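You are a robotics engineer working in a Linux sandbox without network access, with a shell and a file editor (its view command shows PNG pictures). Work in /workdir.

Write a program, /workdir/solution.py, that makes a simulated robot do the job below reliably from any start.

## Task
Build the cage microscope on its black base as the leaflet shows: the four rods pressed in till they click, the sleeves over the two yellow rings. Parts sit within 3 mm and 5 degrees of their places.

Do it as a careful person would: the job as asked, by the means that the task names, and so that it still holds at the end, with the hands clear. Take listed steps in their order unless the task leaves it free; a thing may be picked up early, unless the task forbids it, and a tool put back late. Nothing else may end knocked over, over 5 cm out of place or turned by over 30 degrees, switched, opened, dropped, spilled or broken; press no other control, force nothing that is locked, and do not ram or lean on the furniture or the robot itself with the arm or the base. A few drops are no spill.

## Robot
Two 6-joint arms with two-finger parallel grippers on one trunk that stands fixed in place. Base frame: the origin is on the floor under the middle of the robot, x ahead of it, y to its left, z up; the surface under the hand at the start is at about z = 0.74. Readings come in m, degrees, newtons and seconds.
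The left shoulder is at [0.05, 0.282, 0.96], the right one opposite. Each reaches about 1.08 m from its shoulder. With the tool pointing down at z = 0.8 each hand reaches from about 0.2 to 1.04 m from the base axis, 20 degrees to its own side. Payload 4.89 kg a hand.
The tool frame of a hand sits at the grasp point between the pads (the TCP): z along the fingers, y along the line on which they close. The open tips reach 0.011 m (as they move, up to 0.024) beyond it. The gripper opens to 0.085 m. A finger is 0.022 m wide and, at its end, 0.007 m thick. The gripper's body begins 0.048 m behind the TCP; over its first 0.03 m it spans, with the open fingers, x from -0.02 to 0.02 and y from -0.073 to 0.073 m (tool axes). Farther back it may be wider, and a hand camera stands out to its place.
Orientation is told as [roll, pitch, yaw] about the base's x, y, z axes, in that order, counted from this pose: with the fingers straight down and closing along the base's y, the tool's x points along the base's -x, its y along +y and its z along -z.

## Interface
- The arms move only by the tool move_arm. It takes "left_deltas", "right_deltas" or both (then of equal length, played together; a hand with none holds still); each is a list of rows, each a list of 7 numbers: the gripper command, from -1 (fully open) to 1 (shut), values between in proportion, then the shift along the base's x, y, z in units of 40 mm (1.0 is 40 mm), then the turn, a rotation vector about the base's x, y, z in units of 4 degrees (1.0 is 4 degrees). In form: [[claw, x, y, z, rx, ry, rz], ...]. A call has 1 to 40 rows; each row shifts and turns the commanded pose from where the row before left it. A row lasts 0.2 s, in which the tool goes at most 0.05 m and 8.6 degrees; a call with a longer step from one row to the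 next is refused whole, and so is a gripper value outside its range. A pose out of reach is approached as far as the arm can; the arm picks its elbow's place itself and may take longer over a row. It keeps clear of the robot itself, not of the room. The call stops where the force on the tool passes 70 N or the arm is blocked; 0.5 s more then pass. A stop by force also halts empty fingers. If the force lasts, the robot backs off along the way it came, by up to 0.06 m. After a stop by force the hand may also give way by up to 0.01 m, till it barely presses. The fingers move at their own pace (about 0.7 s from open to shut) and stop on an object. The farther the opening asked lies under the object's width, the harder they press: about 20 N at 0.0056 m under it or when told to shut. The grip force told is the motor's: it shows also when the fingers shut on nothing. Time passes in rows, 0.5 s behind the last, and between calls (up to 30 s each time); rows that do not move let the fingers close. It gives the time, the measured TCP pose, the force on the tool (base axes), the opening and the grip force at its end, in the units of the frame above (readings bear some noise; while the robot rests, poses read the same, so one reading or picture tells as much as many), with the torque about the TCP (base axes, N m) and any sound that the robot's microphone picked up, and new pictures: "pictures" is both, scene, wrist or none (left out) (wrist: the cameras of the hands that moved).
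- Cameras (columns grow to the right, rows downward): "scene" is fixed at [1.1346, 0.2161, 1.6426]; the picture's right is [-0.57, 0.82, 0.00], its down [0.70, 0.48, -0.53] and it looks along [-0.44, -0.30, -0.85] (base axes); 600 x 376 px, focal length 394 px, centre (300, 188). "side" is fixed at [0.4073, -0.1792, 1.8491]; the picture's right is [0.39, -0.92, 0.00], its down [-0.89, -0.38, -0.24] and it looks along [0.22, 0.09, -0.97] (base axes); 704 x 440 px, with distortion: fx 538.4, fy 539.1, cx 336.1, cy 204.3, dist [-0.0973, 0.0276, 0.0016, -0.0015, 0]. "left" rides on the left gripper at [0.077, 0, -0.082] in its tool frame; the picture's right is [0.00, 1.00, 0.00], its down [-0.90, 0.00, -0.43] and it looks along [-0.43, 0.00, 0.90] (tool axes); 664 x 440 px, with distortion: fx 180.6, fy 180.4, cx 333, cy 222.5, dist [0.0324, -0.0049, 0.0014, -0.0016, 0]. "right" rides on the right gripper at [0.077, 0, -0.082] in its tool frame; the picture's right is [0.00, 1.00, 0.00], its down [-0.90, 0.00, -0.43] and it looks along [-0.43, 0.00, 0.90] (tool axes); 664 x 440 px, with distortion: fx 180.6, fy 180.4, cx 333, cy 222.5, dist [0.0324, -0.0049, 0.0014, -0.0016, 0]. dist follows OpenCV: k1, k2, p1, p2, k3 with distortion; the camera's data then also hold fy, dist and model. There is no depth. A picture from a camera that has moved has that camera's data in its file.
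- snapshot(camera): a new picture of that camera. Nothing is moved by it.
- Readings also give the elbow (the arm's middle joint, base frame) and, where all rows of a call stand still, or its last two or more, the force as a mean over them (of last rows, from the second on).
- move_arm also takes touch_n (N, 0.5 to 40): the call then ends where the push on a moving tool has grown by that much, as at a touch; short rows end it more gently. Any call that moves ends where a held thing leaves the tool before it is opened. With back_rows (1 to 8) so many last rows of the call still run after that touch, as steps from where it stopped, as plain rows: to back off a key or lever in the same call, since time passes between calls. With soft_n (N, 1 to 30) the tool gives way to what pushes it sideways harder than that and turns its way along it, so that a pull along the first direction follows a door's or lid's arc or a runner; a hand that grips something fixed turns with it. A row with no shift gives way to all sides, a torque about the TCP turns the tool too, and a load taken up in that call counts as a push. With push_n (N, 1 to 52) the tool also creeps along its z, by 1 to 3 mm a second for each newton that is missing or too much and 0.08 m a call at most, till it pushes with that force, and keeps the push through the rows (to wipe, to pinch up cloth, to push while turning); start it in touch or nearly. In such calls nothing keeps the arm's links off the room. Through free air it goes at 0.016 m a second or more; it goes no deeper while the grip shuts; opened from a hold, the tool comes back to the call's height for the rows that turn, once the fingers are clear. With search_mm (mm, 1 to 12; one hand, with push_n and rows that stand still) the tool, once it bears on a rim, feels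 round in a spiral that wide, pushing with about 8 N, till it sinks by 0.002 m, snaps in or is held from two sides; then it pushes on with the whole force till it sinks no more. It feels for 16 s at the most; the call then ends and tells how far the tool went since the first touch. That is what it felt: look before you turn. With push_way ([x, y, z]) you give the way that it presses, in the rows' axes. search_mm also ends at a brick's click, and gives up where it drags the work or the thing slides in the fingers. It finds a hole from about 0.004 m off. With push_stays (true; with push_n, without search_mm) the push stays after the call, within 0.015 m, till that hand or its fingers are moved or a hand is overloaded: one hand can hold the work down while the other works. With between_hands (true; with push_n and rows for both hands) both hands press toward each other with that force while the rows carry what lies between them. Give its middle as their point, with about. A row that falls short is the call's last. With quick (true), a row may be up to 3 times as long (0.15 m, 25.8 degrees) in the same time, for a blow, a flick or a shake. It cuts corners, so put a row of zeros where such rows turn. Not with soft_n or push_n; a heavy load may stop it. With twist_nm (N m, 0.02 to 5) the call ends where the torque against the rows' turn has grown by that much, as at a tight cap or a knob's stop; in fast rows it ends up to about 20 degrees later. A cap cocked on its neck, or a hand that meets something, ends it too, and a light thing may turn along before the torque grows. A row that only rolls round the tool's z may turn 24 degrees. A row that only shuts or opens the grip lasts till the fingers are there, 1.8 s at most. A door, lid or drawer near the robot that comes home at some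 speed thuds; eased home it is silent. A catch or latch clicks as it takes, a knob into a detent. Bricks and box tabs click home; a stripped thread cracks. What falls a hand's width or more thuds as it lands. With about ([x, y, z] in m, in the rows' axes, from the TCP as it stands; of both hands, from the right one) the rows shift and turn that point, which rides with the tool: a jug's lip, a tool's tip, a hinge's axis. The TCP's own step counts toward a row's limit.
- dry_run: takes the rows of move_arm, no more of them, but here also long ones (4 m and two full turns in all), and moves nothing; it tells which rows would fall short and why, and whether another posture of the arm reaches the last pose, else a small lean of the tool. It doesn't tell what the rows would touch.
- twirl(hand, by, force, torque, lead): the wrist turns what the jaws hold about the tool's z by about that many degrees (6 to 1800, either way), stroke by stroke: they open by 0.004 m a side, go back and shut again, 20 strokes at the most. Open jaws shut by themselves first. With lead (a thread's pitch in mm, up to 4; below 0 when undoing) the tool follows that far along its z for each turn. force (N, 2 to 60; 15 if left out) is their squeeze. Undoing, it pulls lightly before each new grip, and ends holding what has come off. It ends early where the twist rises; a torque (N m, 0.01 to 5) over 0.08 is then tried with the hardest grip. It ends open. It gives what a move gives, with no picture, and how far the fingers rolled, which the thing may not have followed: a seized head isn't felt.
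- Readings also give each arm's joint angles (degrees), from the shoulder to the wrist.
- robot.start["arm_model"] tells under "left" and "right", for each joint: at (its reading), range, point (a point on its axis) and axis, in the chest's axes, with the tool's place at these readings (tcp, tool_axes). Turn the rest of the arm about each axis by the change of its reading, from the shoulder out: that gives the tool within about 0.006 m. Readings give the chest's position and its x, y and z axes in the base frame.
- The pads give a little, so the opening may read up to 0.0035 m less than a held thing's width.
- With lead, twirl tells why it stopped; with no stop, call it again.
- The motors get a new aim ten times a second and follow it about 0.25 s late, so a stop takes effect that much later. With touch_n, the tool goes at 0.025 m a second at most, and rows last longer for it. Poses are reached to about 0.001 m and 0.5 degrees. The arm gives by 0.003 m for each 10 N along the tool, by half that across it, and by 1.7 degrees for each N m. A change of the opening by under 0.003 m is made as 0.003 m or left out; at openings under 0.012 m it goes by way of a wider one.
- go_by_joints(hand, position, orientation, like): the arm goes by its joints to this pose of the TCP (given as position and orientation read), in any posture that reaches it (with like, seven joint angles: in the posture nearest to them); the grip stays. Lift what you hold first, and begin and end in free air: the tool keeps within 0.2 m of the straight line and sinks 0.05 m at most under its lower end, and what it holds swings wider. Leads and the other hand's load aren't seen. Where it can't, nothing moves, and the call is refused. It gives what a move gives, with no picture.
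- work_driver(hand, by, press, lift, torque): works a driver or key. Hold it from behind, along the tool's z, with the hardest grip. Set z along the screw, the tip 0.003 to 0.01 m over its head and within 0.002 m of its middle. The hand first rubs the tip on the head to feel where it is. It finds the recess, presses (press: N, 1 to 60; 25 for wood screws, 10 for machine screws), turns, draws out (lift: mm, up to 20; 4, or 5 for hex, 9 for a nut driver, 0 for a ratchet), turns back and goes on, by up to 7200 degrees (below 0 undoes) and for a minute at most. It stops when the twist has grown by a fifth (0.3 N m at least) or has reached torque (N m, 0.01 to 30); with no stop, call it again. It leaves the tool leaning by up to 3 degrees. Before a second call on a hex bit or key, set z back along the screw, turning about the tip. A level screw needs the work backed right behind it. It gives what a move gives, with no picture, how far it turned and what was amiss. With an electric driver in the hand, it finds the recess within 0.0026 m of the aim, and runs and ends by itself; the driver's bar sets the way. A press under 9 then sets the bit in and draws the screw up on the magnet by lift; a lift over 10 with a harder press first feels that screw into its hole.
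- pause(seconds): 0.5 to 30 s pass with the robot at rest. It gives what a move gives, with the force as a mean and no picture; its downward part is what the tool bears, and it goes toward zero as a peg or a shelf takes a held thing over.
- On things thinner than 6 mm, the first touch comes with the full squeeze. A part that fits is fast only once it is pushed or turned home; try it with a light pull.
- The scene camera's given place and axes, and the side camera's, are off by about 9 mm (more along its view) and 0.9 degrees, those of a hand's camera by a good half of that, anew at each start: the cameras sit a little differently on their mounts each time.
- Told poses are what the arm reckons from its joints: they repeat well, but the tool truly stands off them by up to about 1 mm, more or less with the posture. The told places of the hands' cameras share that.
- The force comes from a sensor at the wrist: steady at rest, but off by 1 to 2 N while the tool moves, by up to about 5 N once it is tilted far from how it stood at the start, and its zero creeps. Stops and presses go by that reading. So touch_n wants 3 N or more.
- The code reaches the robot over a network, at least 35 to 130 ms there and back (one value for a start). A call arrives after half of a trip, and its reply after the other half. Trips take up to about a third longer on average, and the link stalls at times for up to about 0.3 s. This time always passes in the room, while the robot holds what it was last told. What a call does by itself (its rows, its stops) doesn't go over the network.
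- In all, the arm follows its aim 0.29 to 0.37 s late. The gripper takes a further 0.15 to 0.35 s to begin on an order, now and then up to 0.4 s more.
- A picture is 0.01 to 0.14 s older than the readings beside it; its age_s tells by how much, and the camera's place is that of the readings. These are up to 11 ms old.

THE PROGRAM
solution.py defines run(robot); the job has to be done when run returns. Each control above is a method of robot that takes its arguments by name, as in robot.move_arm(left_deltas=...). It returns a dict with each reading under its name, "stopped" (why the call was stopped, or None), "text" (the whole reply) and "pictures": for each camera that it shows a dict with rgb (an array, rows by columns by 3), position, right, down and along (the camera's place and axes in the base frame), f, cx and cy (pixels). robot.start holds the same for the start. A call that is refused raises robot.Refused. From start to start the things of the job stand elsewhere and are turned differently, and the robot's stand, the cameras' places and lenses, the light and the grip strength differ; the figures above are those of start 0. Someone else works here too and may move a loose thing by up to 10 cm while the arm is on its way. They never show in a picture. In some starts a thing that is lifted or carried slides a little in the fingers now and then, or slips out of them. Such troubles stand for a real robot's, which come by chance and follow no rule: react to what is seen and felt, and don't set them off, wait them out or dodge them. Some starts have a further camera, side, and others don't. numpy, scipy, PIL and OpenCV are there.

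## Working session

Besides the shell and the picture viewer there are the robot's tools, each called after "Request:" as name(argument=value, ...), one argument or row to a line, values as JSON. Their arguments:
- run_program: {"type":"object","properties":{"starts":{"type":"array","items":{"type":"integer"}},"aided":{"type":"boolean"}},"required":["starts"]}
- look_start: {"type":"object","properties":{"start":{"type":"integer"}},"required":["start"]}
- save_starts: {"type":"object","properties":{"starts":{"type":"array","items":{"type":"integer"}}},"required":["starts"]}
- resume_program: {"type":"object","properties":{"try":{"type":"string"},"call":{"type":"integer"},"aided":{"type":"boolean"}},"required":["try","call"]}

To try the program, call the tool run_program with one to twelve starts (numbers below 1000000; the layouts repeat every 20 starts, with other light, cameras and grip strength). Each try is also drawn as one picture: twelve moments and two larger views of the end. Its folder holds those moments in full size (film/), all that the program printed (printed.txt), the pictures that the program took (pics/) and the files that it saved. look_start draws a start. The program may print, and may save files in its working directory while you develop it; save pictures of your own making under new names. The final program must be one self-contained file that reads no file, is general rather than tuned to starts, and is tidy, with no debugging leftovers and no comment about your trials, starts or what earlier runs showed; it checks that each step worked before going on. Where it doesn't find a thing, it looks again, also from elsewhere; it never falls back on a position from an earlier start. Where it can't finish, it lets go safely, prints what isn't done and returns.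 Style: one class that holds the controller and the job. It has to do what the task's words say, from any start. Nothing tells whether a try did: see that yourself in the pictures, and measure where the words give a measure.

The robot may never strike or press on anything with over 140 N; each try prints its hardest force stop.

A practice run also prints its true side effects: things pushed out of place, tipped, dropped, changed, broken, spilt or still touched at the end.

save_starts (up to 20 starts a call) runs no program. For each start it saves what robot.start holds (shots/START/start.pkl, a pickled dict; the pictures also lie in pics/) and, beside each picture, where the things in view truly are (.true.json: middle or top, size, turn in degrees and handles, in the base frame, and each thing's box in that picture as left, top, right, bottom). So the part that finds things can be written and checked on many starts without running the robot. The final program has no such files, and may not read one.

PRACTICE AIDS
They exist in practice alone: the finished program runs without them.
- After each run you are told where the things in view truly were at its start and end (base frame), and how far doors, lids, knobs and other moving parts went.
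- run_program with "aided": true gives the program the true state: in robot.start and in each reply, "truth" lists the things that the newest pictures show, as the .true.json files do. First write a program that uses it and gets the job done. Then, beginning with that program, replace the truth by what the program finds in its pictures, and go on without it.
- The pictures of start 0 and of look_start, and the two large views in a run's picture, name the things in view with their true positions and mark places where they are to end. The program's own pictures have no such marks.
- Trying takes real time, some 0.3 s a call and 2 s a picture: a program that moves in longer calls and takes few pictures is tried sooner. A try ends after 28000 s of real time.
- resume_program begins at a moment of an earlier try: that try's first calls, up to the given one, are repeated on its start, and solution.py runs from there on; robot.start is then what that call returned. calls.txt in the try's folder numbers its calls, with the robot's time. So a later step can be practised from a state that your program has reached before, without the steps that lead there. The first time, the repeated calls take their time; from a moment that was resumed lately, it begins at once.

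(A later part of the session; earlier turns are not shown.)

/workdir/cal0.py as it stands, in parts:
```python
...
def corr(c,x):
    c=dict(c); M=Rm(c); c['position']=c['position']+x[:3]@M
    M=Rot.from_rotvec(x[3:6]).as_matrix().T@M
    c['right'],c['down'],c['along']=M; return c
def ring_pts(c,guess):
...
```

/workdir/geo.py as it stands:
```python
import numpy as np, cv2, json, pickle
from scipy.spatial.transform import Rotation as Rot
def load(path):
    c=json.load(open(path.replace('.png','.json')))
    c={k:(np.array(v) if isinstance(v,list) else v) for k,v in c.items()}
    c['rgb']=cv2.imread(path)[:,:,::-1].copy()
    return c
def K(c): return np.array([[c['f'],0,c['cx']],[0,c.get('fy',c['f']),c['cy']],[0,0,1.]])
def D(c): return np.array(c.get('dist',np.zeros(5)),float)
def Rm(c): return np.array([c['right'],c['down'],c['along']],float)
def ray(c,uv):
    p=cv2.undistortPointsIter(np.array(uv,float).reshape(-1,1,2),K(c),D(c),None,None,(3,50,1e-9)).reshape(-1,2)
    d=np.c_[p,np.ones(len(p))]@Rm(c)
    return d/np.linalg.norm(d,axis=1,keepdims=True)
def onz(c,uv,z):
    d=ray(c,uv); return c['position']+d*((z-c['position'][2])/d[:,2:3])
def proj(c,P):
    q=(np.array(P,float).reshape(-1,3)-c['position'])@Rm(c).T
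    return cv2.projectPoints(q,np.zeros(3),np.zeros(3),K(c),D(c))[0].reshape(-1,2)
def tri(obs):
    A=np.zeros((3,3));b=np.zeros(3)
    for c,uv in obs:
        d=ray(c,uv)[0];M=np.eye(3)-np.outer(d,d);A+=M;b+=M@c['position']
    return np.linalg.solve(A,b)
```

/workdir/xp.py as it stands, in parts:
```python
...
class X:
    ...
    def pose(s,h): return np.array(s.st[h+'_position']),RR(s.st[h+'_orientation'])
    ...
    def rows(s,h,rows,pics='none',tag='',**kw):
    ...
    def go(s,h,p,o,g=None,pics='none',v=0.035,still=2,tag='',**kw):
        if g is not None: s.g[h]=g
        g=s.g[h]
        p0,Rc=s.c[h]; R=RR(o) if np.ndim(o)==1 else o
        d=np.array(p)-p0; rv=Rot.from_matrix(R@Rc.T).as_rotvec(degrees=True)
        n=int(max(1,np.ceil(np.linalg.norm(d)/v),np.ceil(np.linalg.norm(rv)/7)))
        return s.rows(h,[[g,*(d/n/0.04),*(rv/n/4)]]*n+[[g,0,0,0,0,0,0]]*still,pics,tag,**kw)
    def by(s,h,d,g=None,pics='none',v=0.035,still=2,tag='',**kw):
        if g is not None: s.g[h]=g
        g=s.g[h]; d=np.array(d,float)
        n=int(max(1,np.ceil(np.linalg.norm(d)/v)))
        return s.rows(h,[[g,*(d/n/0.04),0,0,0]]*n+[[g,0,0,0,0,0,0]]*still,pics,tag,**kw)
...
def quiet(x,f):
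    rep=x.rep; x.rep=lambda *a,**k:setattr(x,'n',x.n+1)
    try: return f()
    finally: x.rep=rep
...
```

View /workdir/v/a.png

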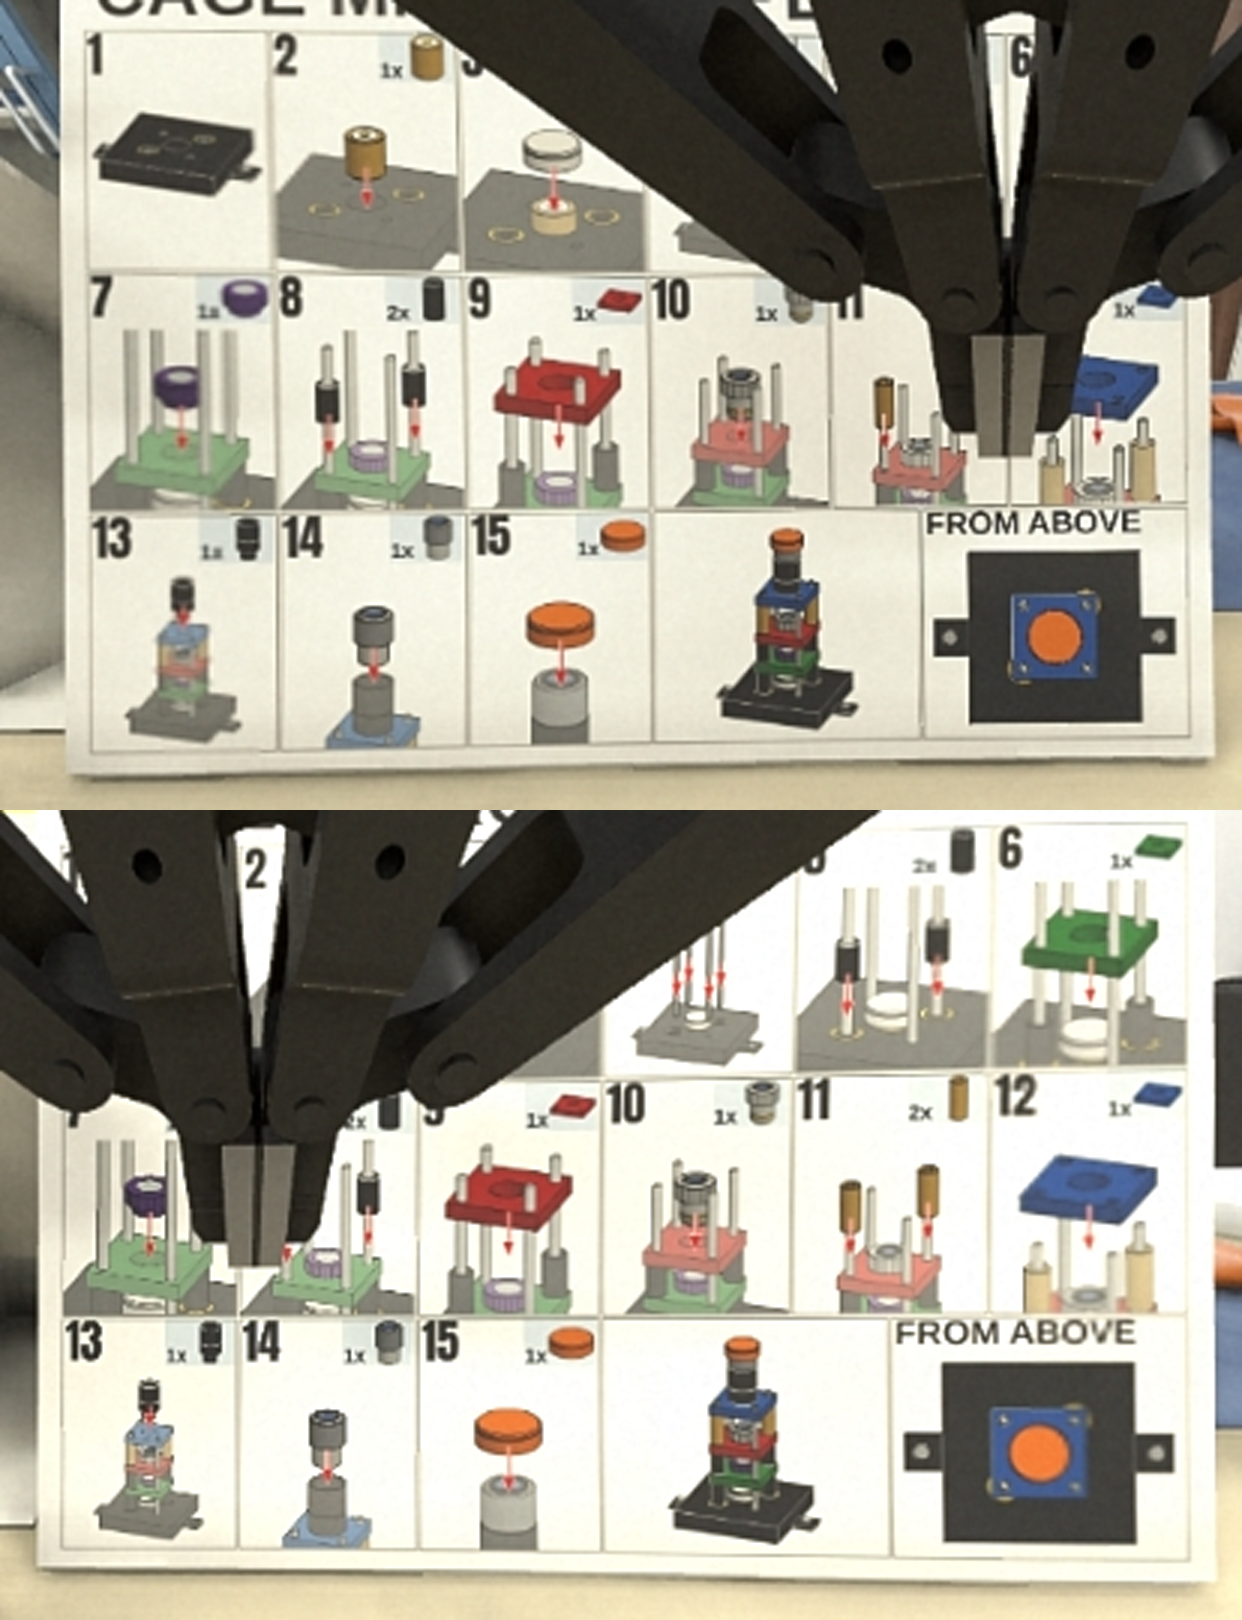

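```bash
cd /workdir; python cal1.py; grep -n "rod\|down" runs/006_start13/printed.txt | cut -c1-330 | tail -30; tail -22 runs/006_start13/printed.txt | cut -c1-260; python -c "
import pickle
s=pickle.load(open('shots/13/start.pkl','rb'))
print(s.keys()); print(s['arm_model']); print(s['text'])"
```

```text
cam mm/mrad [ 2.5809  3.5231 -1.57   -9.3833 -7.1934 -3.6294] [ 0.615  -0.0202  0.761   0.0004  0.0082] rms 0.1273323430915169
sd [0.1694 0.3295 0.1689 1.6043 0.8182 0.5148 0.045  0.0439 0.1747 1.1942 0.0217]
[[ 0.04 -0.1  -0.03 -0.08]
 [-0.03 -0.06 -0.15  0.12]
 [-0.1   0.12 -0.16  0.04]
 [ 0.08  0.19  0.24  0.11]
 [-0.12 -0.06 -0.05 -0.12]
 [ 0.09  0.04  0.02  0.07]
 [ 0.1  -0.05  0.08  0.04]
 [-0.11  0.14 -0.05  0.09]
 [ 0.19 -0.22  0.   -0.12]]
cam mm/mrad [ 1.1598  1.8441 -4.8325 -5.1078 -8.3101 -9.4697] [ 0.6153 -0.02    0.7619 -0.0018  0.0083] rms 0.10645825960430158
sd [0.1436 0.2795 0.1422 1.3457 0.689  0.429  0.0378 0.0368 0.1462 1.0006 0.0182]
[[-0.   -0.14 -0.1  -0.09]
 [-0.09 -0.06 -0.17  0.1 ]
 [ 0.09 -0.01 -0.03 -0.02]
 [ 0.02 -0.06 -0.02 -0.01]
 [ 0.09 -0.05  0.08 -0.08]
 [-0.08  0.21 -0.12  0.1 ]
 [ 0.21 -0.02  0.17  0.05]
 [-0.02  0.13 -0.07  0.02]
 [ 0.2  -0.16 -0.01  0.03]]
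14:59 down t=117.4 right [0.6151, -0.0204, 0.7842] [0.0, 0.0, 0.0] F [0.1, 0.2, 1.1] T [-0.01, 0.01, -0.01] gap 0.0241 grip 28.2 ["stopped in row 17 (right hand): the force on the tool changed by as much as was asked; the commanded pose now lies on the row's line, as far along as the tool got"]
29:117 down t=234.0 right [0.6148, -0.0198, 0.7881] [0.0, 0.0, -0.1] F [0.0, 0.4, 0.4] T [-0.05, 0.04, 0.02] gap 0.0304 grip 27.8 ["stopped in row 20 (right hand): the force on the tool changed by as much as was asked; the commanded pose now lies on the row's line, as far along as the tool got"]
35:123 rod t=246.2 left [0.5379, 0.2809, 0.8441] [0.4, 0.1, -0.2] F [-0.62, 0.23, -0.04] T [-0.08, -0.1, -0.01] gap 0.0059 grip 25.7 
40:SCAN rod 57 23 [1.487  1.0565]
43:198 down t=401.0 left [0.6372, -0.0386, 0.857] [0.4, -0.1, -0.2] F [-0.5, 0.6, 0.0] T [-0.09, -0.08, -0.01] gap 0.0059 grip 26.7 ["stopped in row 7 (left hand): the force on the tool changed by as much as was asked; the commanded pose now lies on the row's line, as far along as the tool got"]
126  t=252.7 left [0.641, -0.039, 0.8634] [0.4, -0.1, -0.2] F [-0.03, -0.12, -1.09] T [-0.01, -0.03, -0.01] gap 0.0059 grip 26.2 
127  t=254.9 left [0.6408, -0.0391, 0.858] [0.4, -0.1, -0.2] F [-0.2, 0.2, 0.6] T [-0.03, -0.05, 0.0] gap 0.0059 grip 26.3 ["stopped in row 8 (left hand): the force on the tool changed by as much as was asked; the commanded pose now lies on the row's line, as 
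SCAN rod 57 23 [1.487  1.0565]
185  t=386.0 left [0.6369, -0.0393, 0.8599] [0.4, -0.1, -0.2] F [-0.26, 0.5, -1.27] T [-0.07, -0.03, -0.02] gap 0.0059 grip 26.5 
settle 11 [0.487  0.2565]
198 down t=401.0 left [0.6372, -0.0386, 0.857] [0.4, -0.1, -0.2] F [-0.5, 0.6, 0.0] T [-0.09, -0.08, -0.01] gap 0.0059 grip 26.7 ["stopped in row 7 (left hand): the force on the tool changed by as much as was asked; the commanded pose now lies on the row's lin
199  t=402.2 left [0.6373, -0.0387, 0.857] [0.4, 0.0, -0.2] F [-0.88, 0.89, 3.84] T [-0.06, 0.01, -0.01] gap 0.0059 grip 26.6 
200  t=403.5 left [0.6373, -0.0387, 0.857] [0.4, -0.1, -0.2] F [-0.75, 1.04, 7.43] T [-0.03, 0.07, -0.01] gap 0.0059 grip 26.5 
201  t=404.8 left [0.6371, -0.0388, 0.857] [0.3, -0.2, -0.2] F [-0.72, 1.19, 11.45] T [0.02, 0.02, -0.01] gap 0.0059 grip 25.8 
202  t=406.1 left [0.638, -0.0392, 0.8563] [0.4, -0.3, -0.2] F [-0.34, 1.55, 14.1] T [0.03, 0.02, -0.02] gap 0.0059 grip 26.9 
203  t=407.3 left [0.638, -0.039, 0.8547] [0.4, -0.3, -0.2] F [-0.11, 1.17, 13.94] T [0.02, 0.04, -0.01] gap 0.0059 grip 26.6 
204  t=408.6 left [0.6376, -0.0389, 0.8519] [0.3, -0.3, -0.2] F [0.15, 0.88, 13.67] T [0.07, 0.06, -0.01] gap 0.0059 grip 25.9 
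205  t=409.9 left [0.6377, -0.0389, 0.85] [0.4, -0.3, -0.2] F [0.16, 0.88, 13.93] T [0.06, 0.01, -0.01] gap 0.0059 grip 25.9 
206  t=411.1 left [0.638, -0.0389, 0.8476] [0.4, -0.3, -0.2] F [0.25, 1.07, 13.91] T [0.03, 0.02, -0.01] gap 0.0059 grip 25.9 
207  t=412.4 left [0.6382, -0.039, 0.8471] [0.4, -0.2, -0.2] F [-0.27, 1.35, 16.73] T [0.03, 0.09, -0.01] gap 0.0059 grip 26.8 
208  t=413.7 left [0.638, -0.0387, 0.8472] [0.3, -0.4, -0.2] F [0.26, 1.28, 19.39] T [0.06, 0.04, -0.02] gap 0.0059 grip 25.8 
209  t=415.0 left [0.6381, -0.0388, 0.8471] [0.4, -0.3, -0.2] F [-0.79, 1.75, 23.38] T [0.11, 0.1, -0.02] gap 0.0059 grip 25.7 
210  t=416.3 left [0.6381, -0.0388, 0.847] [0.4, -0.4, -0.2] F [-0.6, 1.86, 27.11] T [0.14, 0.13, -0.02] gap 0.0059 grip 25.4 
211  t=417.6 left [0.6382, -0.0388, 0.8469] [0.4, -0.3, -0.2] F [-1.07, 2.2, 30.94] T [0.18, 0.17, -0.02] gap 0.0059 grip 26.0 
212  t=418.8 left [0.6384, -0.0389, 0.8468] [0.4, -0.2, -0.2] F [-1.65, 2.7, 34.77] T [0.2, 0.27, -0.03] gap 0.0059 grip 25.8 
213  t=421.0 left [0.6389, -0.0391, 0.8471] [0.3, -0.2, -0.2] F [-0.16, -0.08, 2.36] T [0.0, -0.05, -0.01] gap 0.0199 grip 0.0 
214  t=422.6 left [0.6354, -0.0384, 0.9306] [0.3, 0.1, -0.2] F [-0.87, 0.61, -0.21] T [-0.05, -0.11, -0.03] gap 0.0199 grip 0.1 
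dict_keys(['stopped', 'text', 'time_s', 'left_position', 'left_orientation', 'left_ft_force', 'left_wrist_torque', 'left_finger_gap', 'left_grip_force', 'left_joint angles', 'left_elbow', 'right_position', 'right_orientation', 'right_ft_force', 'right_wrist_torque', 'right_finger_gap', 'right_grip_force', 'right_joint angles', 'right_elbow', 'chest position', 'chest axes', 'pictures', 'arm_model'])
{'left': {'at': [3.7, 10.56, 0.0, 98.99, 109.55, 90.31, 3.53], 'range': [[-170.0, 170.0], [-95.0, 112.0], [0.0, 0.0], [2.0, 164.0], [-66.0, 273.0], [-170.0, 170.0], [-175.0, 175.0]], 'point': [[0.06, 0.42, 0.0], [0.0511, 0.2823, 0.0], [0.0511, 0.2823, 0.0], [0.1373, 0.408, 0.4178], [0.5059, 0.3842, 0.2866], [0.4977, 0.2574, 0.2866], [0.5975, 0.2515, 0.1866]], 'axis': [[0.0, 0.0, -1.0], [0.0645, 0.9979, 0.0], [0.0, 0.0, 0.0], [0.0645, 0.9979, 0.0], [-0.0645, -0.9979, 0.0], [0.9979, -0.0645, 0.0001], [-0.0004, -0.0053, 1.0]], 'slides': [False, False, False, False, False, False, False], 'tcp': [0.5976, 0.2523, 0.0446], 'tool_axes': [[-1.0, 0.0029, -0.0004], [0.0029, 1.0, 0.0053], [0.0004, 0.0053, -1.0]]}, 'right': {'at': [4.53, 14.99, 0.0, 80.79, 95.79, 90.02, 4.55], 'range': [[-170.0, 170.0], [-95.0, 112.0], [0.0, 0.0], [2.0, 164.0], [-66.0, 273.0], [-170.0, 170.0], [-175.0, 175.0]], 'point': [[0.06, -0.42, 0.0], [0.0491, -0.2824, 0.0], [0.0491, -0.2824, 0.0], [0.1691, -0.4043, 0.4105], [0.5578, -0.3735, 0.3711], [0.5478, -0.2469, 0.3711], [0.6475, -0.239, 0.2711]], 'axis': [[0.0, 0.0, 1.0], [-0.079, 0.9969, 0.0], [0.0, 0.0, 0.0], [-0.079, 0.9969, 0.0], [0.079, -0.9969, 0.0], [-0.9969, -0.079, -0.0002], [0.0002, -0.0003, -1.0]], 'slides': [False, False, False, False, False, False, False], 'tcp': [0.6475, -0.2391, 0.129], 'tool_axes': [[-1.0, 0.0004, -0.0002], [0.0004, 1.0, -0.0003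], [0.0002, -0.0003, -1.0]]}}
time_s: 0.0
left_position: [0.5977, 0.252, 1.0048]
left_orientation: [0.3, 0.0, -0.2]
left_ft_force: [0.0, 0.0, 0.0]
left_wrist_torque: [0.0, 0.0, 0.0]
left_finger_gap: 0.0851
left_grip_force: 0.1
left_joint angles: [3.7, 10.6, 0.0, 99.0, 109.6, 90.3, 3.5]
left_elbow: [0.1369, 0.4082, 1.378]
right_position: [0.6474, -0.2393, 1.089]
right_orientation: [0.0, 0.0, 0.0]
right_ft_force: [0.0, 0.0, 0.0]
right_wrist_torque: [0.0, 0.0, 0.0]
right_finger_gap: 0.0851
right_grip_force: 0.1
right_joint angles: [4.5, 15.0, 0.0, 80.8, 95.8, 90.0, 4.6]
right_elbow: [0.169, -0.4042, 1.3708]
chest position: [-0.0001, -0.0, 0.9601]
chest axes: [[1.0, -0.0004, 0.0], [0.0004, 1.0, 0.0], [0.0, 0.0, 1.0]]
```

```bash
cd /workdir; cat > solution.py <<'E'
import sys; sys.path.insert(0,'/workdir')
from xp import *
def run(robot):
    x=X(robot); rng=np.random.default_rng(0)
    quiet(x,lambda:x.go('left',[0.50,0.35,1.05],[0,0,0]))
    h='right'
    def err():
        p,R=x.pose(h); q,S=x.c[h]
        return np.r_[(p-q)*1e3,Rot.from_matrix(R@S.T).as_rotvec(degrees=True)]
    def dither(A,B,n,hold,lin=True):
        pts=[np.zeros(6)]
        for k in range(n):
            a=(1-k/n)*(-1)**k
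            pts+=[np.r_[np.array([1,0.8,0.6])*A*a/0.04,np.array([1,0.7,0.8])*B*a/4]]*hold
        pts+=[np.zeros(6)]*3
        d=np.diff(pts,axis=0)
        quiet(x,lambda:x.rows(h,[[-1,*r] for r in d]))
    for name,f in (('none',lambda:0),('d1',lambda:dither(0.002,1.0,8,1)),('d2',lambda:dither(0.0015,0.8,8,2)),('d3',lambda:dither(0.001,0.6,16,2)),('d4',lambda:dither(0.003,1.5,16,1)),('wait',lambda:setattr(x,'st',robot.pause(seconds=3)))):
        E=[]
        for k in range(8):
            quiet(x,lambda:x.go(h,np.array([0.65,-0.05,0.9])+rng.uniform(-.04,.04,3),rng.uniform(-8,8,3)))
            f(); E.append(err())
        E=np.array(E); print(name,'mean',E.mean(0).round(2),'sd',E.std(0).round(2))
    quiet(x,lambda:x.go(h,[0.65,-0.05,0.9],[0,0,0]))
    for ax in range(2):
        L=[]
        for k in range(24):
            d=np.zeros(3); d[ax]=0.0002 if k<12 else -0.0002
            quiet(x,lambda:x.by(h,d,still=0)); L.append(err()[:3])
        print(np.array(L).T.round(1))
E
```

```text
(no output)
```

Request:
run_program(
  starts=[13],
)

```text
start 13: the program ran to its end; ended at 307 s after 138 calls; force stops 0; side effects: none; picture: runs/007_start13/film.png
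truly, at the start (base frame, m): lamp puck middle [0.714, -0.252, 0.753], turned 116.0 degrees; opal diffuser middle [0.443, -0.139, 0.745], turned -21.0 degrees; short cage sleeve middle [0.57, -0.114, 0.752], turned 134.0 degrees; short cage sleeve middle [0.534, -0.126, 0.752], turned 160.0 degrees; green cage plate middle [0.702, 0.215, 0.745], turned -170.0 degrees; short cage sleeve middle [0.592, 0.15, 0.752], turned 150.0 degrees; short cage sleeve middle [0.588, 0.113, 0.752], turned -60.0 degrees; red cage plate middle [0.47, 0.261, 0.745], turned 95.0 degrees; long cage sleeve middle [0.639, 0.232, 0.757], turned 72.0 degrees; long cage sleeve middle [0.474, 0.099, 0.757], turned -3.0 degrees; blue cage plate middle [0.688, 0.122, 0.745], turned 42.0 degrees; specimen cell middle [0.49, -0.042, 0.747], turned -21.0 degrees; cage objective middle [0.453, -0.33, 0.756], turned -78.0 degrees; draw tube middle [0.718, -0.101, 0.767], turned -170.0 degrees; cage eyepiece middle [0.475, 0.023, 0.76], turned -170.0 degrees; eyepiece cover middle [0.501, -0.209, 0.746], turned -7.0 degrees
truly, at the end (base frame, m): lamp puck middle [0.714, -0.252, 0.753], turned 116.0 degrees; opal diffuser middle [0.443, -0.139, 0.745], turned -21.0 degrees; short cage sleeve middle [0.57, -0.114, 0.752], turned 134.0 degrees; short cage sleeve middle [0.534, -0.126, 0.752], turned 160.0 degrees; green cage plate middle [0.702, 0.215, 0.745], turned -170.0 degrees; short cage sleeve middle [0.592, 0.15, 0.752], turned 150.0 degrees; short cage sleeve middle [0.588, 0.113, 0.752], turned -60.0 degrees; red cage plate middle [0.47, 0.261, 0.745], turned 95.0 degrees; long cage sleeve middle [0.639, 0.232, 0.757], turned 72.0 degrees; long cage sleeve middle [0.474, 0.099,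 0.757], turned -3.0 degrees; blue cage plate middle [0.688, 0.122, 0.745], turned 42.0 degrees; specimen cell middle [0.49, -0.042, 0.747], turned -21.0 degrees; cage objective middle [0.453, -0.33, 0.756], turned -78.0 degrees; draw tube middle [0.718, -0.101, 0.767], turned -170.0 degrees; cage eyepiece middle [0.475, 0.023, 0.76], turned -170.0 degrees; eyepiece cover middle [0.501, -0.209, 0.746], turned -7.0 degrees
none mean [ 0.07  0.18  0.21  0.01  0.06 -0.08] sd [0.44 0.23 0.25 0.11 0.12 0.13]
d1 mean [-2.08 -0.06  0.71 -0.18  0.07  0.  ] sd [0.87 0.32 0.46 0.12 0.14 0.11]
d2 mean [-4.   -0.17  1.9  -0.29  0.18  0.01] sd [0.34 0.32 0.41 0.12 0.15 0.12]
d3 mean [-3.14 -1.14  1.27 -0.12  0.42 -0.02] sd [0.59 0.51 0.75 0.18 0.13 0.1 ]
d4 mean [-3.19 -2.31  1.33 -0.04  0.46 -0.05] sd [0.48 0.47 0.51 0.11 0.07 0.07]
wait mean [-3.65 -3.15  2.12 -0.1   0.56 -0.06] sd [0.17 0.2  0.15 0.11 0.06 0.18]
[[-4.2 -3.2 -3.5 -3.6 -3.8 -4.  -2.9 -3.1 -3.3 -3.5 -3.7 -3.3 -3.  -3.6 -3.4 -3.2 -3.  -2.8 -3.4 -3.2 -3.  -2.8 -4.1 -3.9]
 [-3.1 -3.4 -3.4 -3.4 -3.4 -3.4 -2.6 -2.6 -2.6 -2.6 -2.6 -3.  -3.  -2.7 -2.7 -2.7 -2.7 -2.7 -2.4 -2.4 -2.4 -2.4 -3.1 -3.1]
 [ 1.9  1.9  1.8  1.8  1.8  1.8  2.   1.9  1.9  2.   2.   2.   2.   1.9  1.9  1.9  1.9  1.9  1.9  1.9  1.9  1.9  2.   2.1]]
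[[-3.9 -3.4 -3.4 -3.4 -3.4 -3.4 -3.4 -3.4 -3.3 -3.4 -3.4 -3.  -3.  -3.3 -3.4 -3.3 -3.3 -3.3 -3.6 -3.6 -3.6 -3.6 -3.6 -3.6]
 [-3.3 -2.7 -3.  -3.1 -3.4 -3.6 -2.7 -2.9 -3.1 -3.3 -3.5 -2.6 -2.4 -3.3 -3.1 -2.9 -2.7 -2.5 -3.2 -3.  -2.8 -2.6 -2.4 -3.2]
 [ 2.1  2.2  2.1  2.1  2.1  2.1  2.1  2.   2.   2.   2.   2.   1.9  2.1  2.2  2.2  2.2  2.2  2.1  2.2  2.1  2.1  2.1  2. ]]
```

```bash
cd /workdir; head -c 1500 runs/007_start13/calls.txt; sed -n 10,14p runs/007_start13/calls.txt | cut -c1-900
cat > kin.py <<'E'
import numpy as np
from scipy.spatial.transform import Rotation as Rot
def fk(m,q,chest):
    R=np.eye(3); t=np.zeros(3); ax=[];pt=[]
    for j in (0,1,3,4,5,6):
        a=R@np.array(m['axis'][j]); a/=np.linalg.norm(a); p=R@np.array(m['point'][j])+t
        ax.append(a);pt.append(p)
        Q=Rot.from_rotvec(a*np.radians(q[j]-m['at'][j])).as_matrix()
        R=Q@R; t=Q@(t-p)+p
    p=R@np.array(m['tcp'])+t; ax=np.array(ax); pt=np.array(pt)
    J=np.c_[np.cross(ax,p-pt),ax].T
    return p+chest,R@np.array(m['tool_axes']).T,J
E
cat > solution.py <<'E'
import sys; sys.path.insert(0,'/workdir')
from xp import *
from kin import fk
def run(robot):
    x=X(robot); h='right'; m=robot.start['arm_model'][h]
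    quiet(x,lambda:x.go('left',[0.50,0.35,1.05],[0,0,0]))
    x.go(h,[0.62,-0.02,0.82],[0,0,0])
    out=[]
    for j in range(6):
        J=fk(m,x.st[h+'_joint angles'],np.array([0,0,0.96]))[2]
        p0,R0_=x.pose(h); L=[]
        for k in range(24):
            d=J[:,j]*np.radians(0.02 if k<16 else -0.04)
            quiet(x,lambda:x.rows(h,[[-1,*(d[:3]/0.04),*(np.degrees(d[3:])/4)],[-1,0,0,0,0,0,0]],pics='wrist' if j==0 and k<16 else 'none'))
            p,R=x.pose(h); e=np.r_[p-p0,Rot.from_matrix(R@R0_.T).as_rotvec()]
            L.append(np.degrees(np.linalg.solve(J,e)))
        L=np.array(L); print(j,L[:,j].round(2),'other',np.abs(np.delete(L,j,1)).max().round(2))
    for k in range(3):
        pts=[np.zeros(6)]+[np.r_[np.array([1,0.8,0.6])*0.002*a/0.04,np.array([1,0.7,0.8])*a/4] for a in [(1-k/8)*(-1)**k for k in range(8)]]+[np.zeros(6)]*3
        x.rows(h,[[-1,*r] for r in np.diff(pts,axis=0)]); print(x.c[h][0])
E
```

```text
1 2.1 s move_arm
2 5.0 s move_arm
3 6.8 s move_arm
4 8.5 s move_arm
5 10.2 s move_arm
6 11.8 s move_arm
7 13.3 s move_arm
8 15.0 s move_arm
9 16.5 s move_arm
10 18.1 s move_arm
11 21.0 s move_arm
12 22.5 s move_arm
13 25.4 s move_arm
14 26.8 s move_arm
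15 29.7 s move_arm
16 31.2 s move_arm
17 34.1 s move_arm
18 35.4 s move_arm
19 38.2 s move_arm
20 39.7 s move_arm
21 42.6 s move_arm
22 44.0 s move_arm
23 46.9 s move_arm
24 48.6 s move_arm
25 51.4 s move_arm
26 53.1 s move_arm
27 57.6 s move_arm
28 59.3 s move_arm
29 63.9 s move_arm
30 65.5 s move_arm
31 70.0 s move_arm
32 71.5 s move_arm
33 75.9 s move_arm
34 77.4 s move_arm
35 81.9 s move_arm
36 83.5 s move_arm
37 88.0 s move_arm
38 89.3 s move_arm
39 93.8 s move_arm
40 95.2 s move_arm
41 99.8 s move_arm
42 101.4 s move_arm
43 109.1 s move_arm
44 110.6 s move_arm
45 118.2 s move_arm
46 119.9 s move_arm
47 127.6 s move_arm
48 129.3 s move_arm
49 136.9 s move_arm
50 138.6 s move_arm
51 146.3 s move_arm
52 147.8 s move_arm
53 155.5 s move_arm
54 157.0 s move_arm
55 164.6 s move_arm
56 166.3 s move_arm
57 174.0 s move_arm
58 175.7 s move_arm
59 180.1 s move_arm
60 181.8 s move_arm
61 186.3 s move_arm
62 187.7 s move_arm
63 192.2 s move_arm
64 193.9 s move_arm
65 198.5 s move_arm
66 200.2 s move_arm
67 204.7 s move_arm
68 206.3 s move_arm
69 210.8 s move_arm
70 212.3 s move_arm
71 216.8 s move_arm
72 218.2 s move_arm
73 222.7 s move_arm
74 224.2 s move_arm
75 227.8 s pause
76 229.4 s move_arm
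77 233.0 s pause
78 234.5 s move_arm
10 18.1 s move_arm
11 21.0 s move_arm
12 22.5 s move_arm
13 25.4 s move_arm
14 26.8 s move_arm
```

Request:
run_program(
  starts=[13],
)

```text
start 13: the program ran to its end; ended at 169 s after 149 calls; force stops 0; side effects: none; picture: runs/008_start13/film.png
truly, at the start (base frame, m): lamp puck middle [0.714, -0.252, 0.753], turned 116.0 degrees; opal diffuser middle [0.443, -0.139, 0.745], turned -21.0 degrees; short cage sleeve middle [0.57, -0.114, 0.752], turned 134.0 degrees; short cage sleeve middle [0.534, -0.126, 0.752], turned 160.0 degrees; green cage plate middle [0.702, 0.215, 0.745], turned -170.0 degrees; short cage sleeve middle [0.592, 0.15, 0.752], turned 150.0 degrees; short cage sleeve middle [0.588, 0.113, 0.752], turned -60.0 degrees; red cage plate middle [0.47, 0.261, 0.745], turned 95.0 degrees; long cage sleeve middle [0.639, 0.232, 0.757], turned 72.0 degrees; long cage sleeve middle [0.474, 0.099, 0.757], turned -3.0 degrees; blue cage plate middle [0.688, 0.122, 0.745], turned 42.0 degrees; specimen cell middle [0.49, -0.042, 0.747], turned -21.0 degrees; cage objective middle [0.453, -0.33, 0.756], turned -78.0 degrees; draw tube middle [0.718, -0.101, 0.767], turned -170.0 degrees; cage eyepiece middle [0.475, 0.023, 0.76], turned -170.0 degrees; eyepiece cover middle [0.501, -0.209, 0.746], turned -7.0 degrees
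truly, at the end (base frame, m): lamp puck middle [0.714, -0.252, 0.753], turned 116.0 degrees; opal diffuser middle [0.443, -0.139, 0.745], turned -21.0 degrees; short cage sleeve middle [0.57, -0.114, 0.752], turned 134.0 degrees; short cage sleeve middle [0.534, -0.126, 0.752], turned 160.0 degrees; green cage plate middle [0.702, 0.215, 0.745], turned -170.0 degrees; short cage sleeve middle [0.592, 0.15, 0.752], turned 150.0 degrees; short cage sleeve middle [0.588, 0.113, 0.752], turned -60.0 degrees; red cage plate middle [0.47, 0.261, 0.745], turned 95.0 degrees; long cage sleeve middle [0.639, 0.232, 0.757], turned 72.0 degrees; long cage sleeve middle [0.474, 0.099, 0.757], turned -3.0 degrees; blue cage plate middle [0.688, 0.122, 0.745], turned 42.0 degrees; specimen cell middle [0.49, -0.042, 0.747], turned -21.0 degrees; cage objective middle [0.453, -0.33, 0.756], turned -78.0 degrees; draw tube middle [0.718, -0.101, 0.767], turned -170.0 degrees; cage eyepiece middle [0.475, 0.023, 0.76], turned -170.0 degrees; eyepiece cover middle [0.501, -0.209, 0.746], turned -7.0 degrees
2  t=5.2 right [0.6202, -0.02, 0.8201] [0.0, 0.0, 0.0] F [0.45, 0.5, -0.28] T [0.0, 0.03, 0.0] gap 0.0851 grip 0.0 
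0 [-0.02 -0.02  0.05  0.05  0.05  0.09  0.08  0.08  0.18  0.18  0.18  0.21  0.21  0.21  0.28  0.28  0.28  0.22  0.15  0.15  0.04  0.04  0.04 -0.07] other 0.35
1 [-0.   -0.   -0.    0.09  0.09  0.09  0.09  0.09  0.13  0.13  0.13  0.13  0.24  0.24  0.24  0.24  0.24  0.14  0.14  0.04  0.04  0.04  0.05 -0.  ] other 0.33
2 [-0.   -0.   -0.    0.09  0.09  0.31  0.31  0.31  0.31  0.41  0.41  0.62  0.61  0.61  0.73  0.72  0.72  0.55  0.57  0.57  0.23  0.23  0.23  0.18] other 0.5
3 [ 0.01 -0.02 -0.02 -0.02 -0.02 -0.02 -0.02 -0.02 -0.02 -0.02 -0.02 -0.19 -0.2  -0.19 -0.2  -0.19 -0.2  -0.19  0.01  0.08  0.08  0.08  0.08  0.07] other 0.42
4 [-0. -0. -0. -0. -0. -0. -0. -0. -0. -0. -0. -0. -0. -0. -0. -0. -0. -0. -0. -0. -0. -0. -0. -0.] other 0.29
5 [0. 0. 0. 0. 0. 0. 0. 0. 0. 0. 0. 0. 0. 0. 0. 0. 0. 0. 0. 0. 0. 0. 0. 0.] other 0.01
147  t=163.3 right [0.6203, -0.022, 0.8208] [0.0, 0.0, -0.1] F [0.14, 0.16, -0.38] T [-0.02, 0.05, -0.01] gap 0.0851 grip 0.1 
[ 0.62 -0.02  0.82]
148  t=166.2 right [0.6195, -0.0218, 0.8217] [-0.2, -0.1, -0.1] F [0.37, 0.37, -0.35] T [-0.05, 0.07, -0.01] gap 0.0851 grip 0.0 
[ 0.62 -0.02  0.82]
149  t=169.0 right [0.6196, -0.0221, 0.8215] [-0.1, 0.0, -0.1] F [0.25, 0.39, -0.1] T [-0.03, 0.02, -0.01] gap 0.0851 grip 0.1 
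[ 0.62 -0.02  0.82]
```

```bash
cd /workdir; python - <<'E'
import numpy as np,glob
np.set_printoptions(precision=2,suppress=True,linewidth=220)
for n in ('lamp','rod'):
    L=np.load(f'runs/006_start13/{n}.npy')
    for a in (0,1):
        o=np.argsort(L[:,a],kind='stable')
        print(n,a)
        for v in np.unique(L[:,a].round(1)): print('  ',v,L[L[:,a].round(1)==v,2+a])
from cal0 import *
fs=sorted(glob.glob('runs/008_start13/pics/*right.png'))[1:]
xr=np.load('cal13_right.npy')
for f in fs:
    c=corr(load(f),xr); o=[]
    for g in ([0.635,-0.040,0.761],[0.595,0.0,0.761]):
        uv=ring_pts(c,np.array(g))[0]; o.append(onz(c,uv,0.761).mean(0)[:2])
    print(f[-13:],load(f)['position']*1e3,np.mean(o,0)*1e3)
E
```

```text
lamp 0
   -1.2 [-0.9 -1.1 -1. ]
   -0.8 [-0.6 -0.6 -0.5 -0.4 -0.8]
   -0.4 [-0.6 -0.5 -0.3 -0.2 -0.3 -0.1 -0.1]
   0.0 [-0.1 -0.2  0.3  0.4  0.5 -0.1  0. ]
   0.4 [0.  0.  0.7 0.7 0.6 0.5 0.2]
   0.8 [0.9 0.7 0.8 0.5 0.5]
   1.2 [0.9 0.9 0.8]
lamp 1
   -1.2 [-0.8 -0.8 -0.9]
   -0.8 [-0.8 -0.6 -0.9 -0.8 -0.3]
   -0.4 [-0.5  0.1  0.1  0.1  0.1 -0.3 -0.5]
   0.0 [0.5 0.2 0.  0.2 0.1 0.7 0.3]
   0.4 [0.4 0.3 0.  0.3 0.7 0.8 0.2]
   0.8 [1.4 1.1 1.3 0.6 1.5]
   1.2 [0.6 1.4 1.7]
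rod 0
   -1.6 [-0.8 -1.1 -1. ]
   -1.2 [-0.1 -0.2 -0.5 -0.5 -0.4]
   -0.8 [-0.3 -0.4 -0.4 -0.3  0.1  0.  -0.3]
   -0.4 [0.6 0.5 0.3 0.2 0.  0.  0.2 0.2 0.2]
   0.0 [0.2 0.2 0.2 1.  1.  1.  0.5 0.5 0.4]
   0.4 [0.5 1.  1.  1.  1.1 1.1 1.3 1.3 1.3]
   0.8 [1.3 1.3 1.1 1.3 1.3 1.7 1.7]
   1.2 [1.7 2.  2.  2.  2.1]
   1.6 [2.1 1.7 1.8]
rod 1
   -1.6 [-0.6 -1.  -1. ]
   -1.2 [-0.5 -0.4 -0.1  0.2 -0.3]
   -0.8 [ 0.4  0.1 -0.3 -0.1  0.2 -0.3 -0.2]
   -0.4 [0.4 0.5 0.1 0.6 0.8 0.2 1.  0.7 0.7]
   0.0 [0.4 0.7 1.2 0.7 0.9 1.2 1.1 0.7 0.8]
   0.4 [1.4 1.4 1.2 1.  0.9 1.2 1.1 0.8 1.8]
   0.8 [1.4 1.2 2.2 2.2 2.  1.9 1.8]
   1.2 [2.1 2.2 2.2 1.9 1.9]
   1.6 [2.2 2.2 1.9]
004_right.png [543.  -19.9 902.4] [614.6885 -19.9422]
005_right.png [543.  -19.9 902.4] [614.6976 -19.9452]
006_right.png [543.5 -19.1 902.3] [614.9015 -20.0824]
007_right.png [543.5 -19.2 902.3] [614.8811 -20.1637]
008_right.png [543.5 -19.2 902.3] [614.87   -20.1576]
010_right.png [542.5 -19.  902.4] [614.8725 -20.1654]
011_right.png [542.5 -19.  902.4] [614.8489 -20.1551]
012_right.png [542.5 -19.  902.4] [614.851  -20.1547]
013_right.png [542.8 -17.9 902.2] [614.8564 -20.1138]
014_right.png [542.8 -18.  902.2] [614.8401 -20.1961]
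016_right.png [542.8 -18.  902.2] [614.8432 -20.1794]
017_right.png [541.9 -17.6 902.3] [614.9951 -20.0218]
018_right.png [541.9 -17.6 902.3] [614.9425 -20.0011]
019_right.png [541.9 -17.6 902.3] [614.9523 -19.998 ]
020_right.png [542.  -17.3 902.3] [614.8324 -20.0285]
022_right.png [542.  -17.3 902.4] [614.8493 -20.0132]
```

```bash
cd /workdir; cat > solution.py <<'E'
import sys; sys.path.insert(0,'/workdir')
from xp import *
def run(robot):
    x=X(robot); h='right'; rng=np.random.default_rng(1); log={}
    quiet(x,lambda:x.go('left',[0.50,0.35,1.05],[0,0,0]))
    C=np.array([0.62,-0.02,0.84])
    x.go(h,C,[0,0,0])
    def rec(k,*a): log.setdefault(k,[]).append([*a,*x.st[h+'_position'],*x.st[h+'_orientation']])
    for k in range(60):
        p=C+rng.uniform(-.004,.004,3)
        quiet(x,lambda:x.go(h,p,[0,0,0],still=1)); rec('rand',*p)
    for st in (0.1,0.25,0.5):
        for ax in (0,1,2):
            quiet(x,lambda:x.go(h,C,[0,0,0],still=1))
            for k in range(1,9):
                o=np.zeros(3); o[ax]=st*k
                quiet(x,lambda:x.go(h,C,o,still=1)); rec('rot',*o)
    for k in range(16):
        p=C+rng.uniform(-.002,.002,3)
        try:
            x.st=robot.go_by_joints(hand=h,position=list(p),orientation=[0,0,0]); rec('gbj',*p)
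            if k==0: print(x.st['text'])
            quiet(x,lambda:x.by(h,[0,0,-0.003],still=1)); rec('gbj2',*p)
        except robot.Refused as e: print(e); break
    pickle.dump(log,open('log.pkl','wb'))
    print(x.st['time_s'])
E
```

```text
(no output)
```

Request:
run_program(
  starts=[13],
  aided=true,
)

```text
start 13: the program ran to its end; ended at 188 s after 175 calls; force stops 0; side effects: none; picture: runs/009_start13/film.png
truly, at the start (base frame, m): lamp puck middle [0.714, -0.252, 0.753], turned 116.0 degrees; opal diffuser middle [0.443, -0.139, 0.745], turned -21.0 degrees; short cage sleeve middle [0.57, -0.114, 0.752], turned 134.0 degrees; short cage sleeve middle [0.534, -0.126, 0.752], turned 160.0 degrees; green cage plate middle [0.702, 0.215, 0.745], turned -170.0 degrees; short cage sleeve middle [0.592, 0.15, 0.752], turned 150.0 degrees; short cage sleeve middle [0.588, 0.113, 0.752], turned -60.0 degrees; red cage plate middle [0.47, 0.261, 0.745], turned 95.0 degrees; long cage sleeve middle [0.639, 0.232, 0.757], turned 72.0 degrees; long cage sleeve middle [0.474, 0.099, 0.757], turned -3.0 degrees; blue cage plate middle [0.688, 0.122, 0.745], turned 42.0 degrees; specimen cell middle [0.49, -0.042, 0.747], turned -21.0 degrees; cage objective middle [0.453, -0.33, 0.756], turned -78.0 degrees; draw tube middle [0.718, -0.101, 0.767], turned -170.0 degrees; cage eyepiece middle [0.475, 0.023, 0.76], turned -170.0 degrees; eyepiece cover middle [0.501, -0.209, 0.746], turned -7.0 degrees
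truly, at the end (base frame, m): lamp puck middle [0.714, -0.252, 0.753], turned 116.0 degrees; opal diffuser middle [0.443, -0.139, 0.745], turned -21.0 degrees; short cage sleeve middle [0.57, -0.114, 0.752], turned 134.0 degrees; short cage sleeve middle [0.534, -0.126, 0.752], turned 160.0 degrees; green cage plate middle [0.702, 0.215, 0.745], turned -170.0 degrees; short cage sleeve middle [0.592, 0.15, 0.752], turned 150.0 degrees; short cage sleeve middle [0.588, 0.113, 0.752], turned -60.0 degrees; red cage plate middle [0.47, 0.261, 0.745], turned 95.0 degrees; long cage sleeve middle [0.639, 0.232, 0.757], turned 72.0 degrees; long cage sleeve middle [0.474, 0.099, 0.757], turned -3.0 degrees; blue cage plate middle [0.688, 0.122, 0.745], turned 42.0 degrees; specimen cell middle [0.49, -0.042, 0.747], turned -21.0 degrees; cage objective middle [0.453, -0.33, 0.756], turned -78.0 degrees; draw tube middle [0.718, -0.101, 0.767], turned -170.0 degrees; cage eyepiece middle [0.475, 0.023, 0.76], turned -170.0 degrees; eyepiece cover middle [0.501, -0.209, 0.746], turned -7.0 degrees
2  t=5.2 right [0.6206, -0.02, 0.84] [0.0, 0.0, 0.0] F [0.4, 0.5, -0.3] T [-0.01, 0.03, 0.0] gap 0.0851 grip 0.0 
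time_s: 157.4
left_position: [0.5001, 0.3501, 1.0495]
left_orientation: [0.3, 0.0, -0.2]
left_ft_force: [-0.7, 0.0, -0.4]
left_wrist_torque: [0.0, -0.09, -0.01]
left_finger_gap: 0.0851
left_grip_force: 0.1
left_joint angles: [-8.3, -7.6, 0.0, 110.8, 103.2, 90.3, -8.5]
left_elbow: [0.0049, 0.4052, 1.3812]
right_position: [0.6212, -0.0201, 0.8384]
right_orientation: [0.1, 0.2, 0.2]
right_ft_force: [-0.4, 0.3, -0.6]
right_wrist_torque: [-0.04, -0.03, 0.0]
right_finger_gap: 0.0851
right_grip_force: 0.0
right_joint angles: [24.2, 36.5, 0.0, 87.9, 124.2, 89.8, 24.0]
right_elbow: [0.2882, -0.31, 1.302]
chest position: [-0.0001, -0.0, 0.9601]
chest axes: [[1.0, 0.0, 0.0], [0.0, 1.0, 0.0], [0.0, 0.0, 1.0]]
187.8
```

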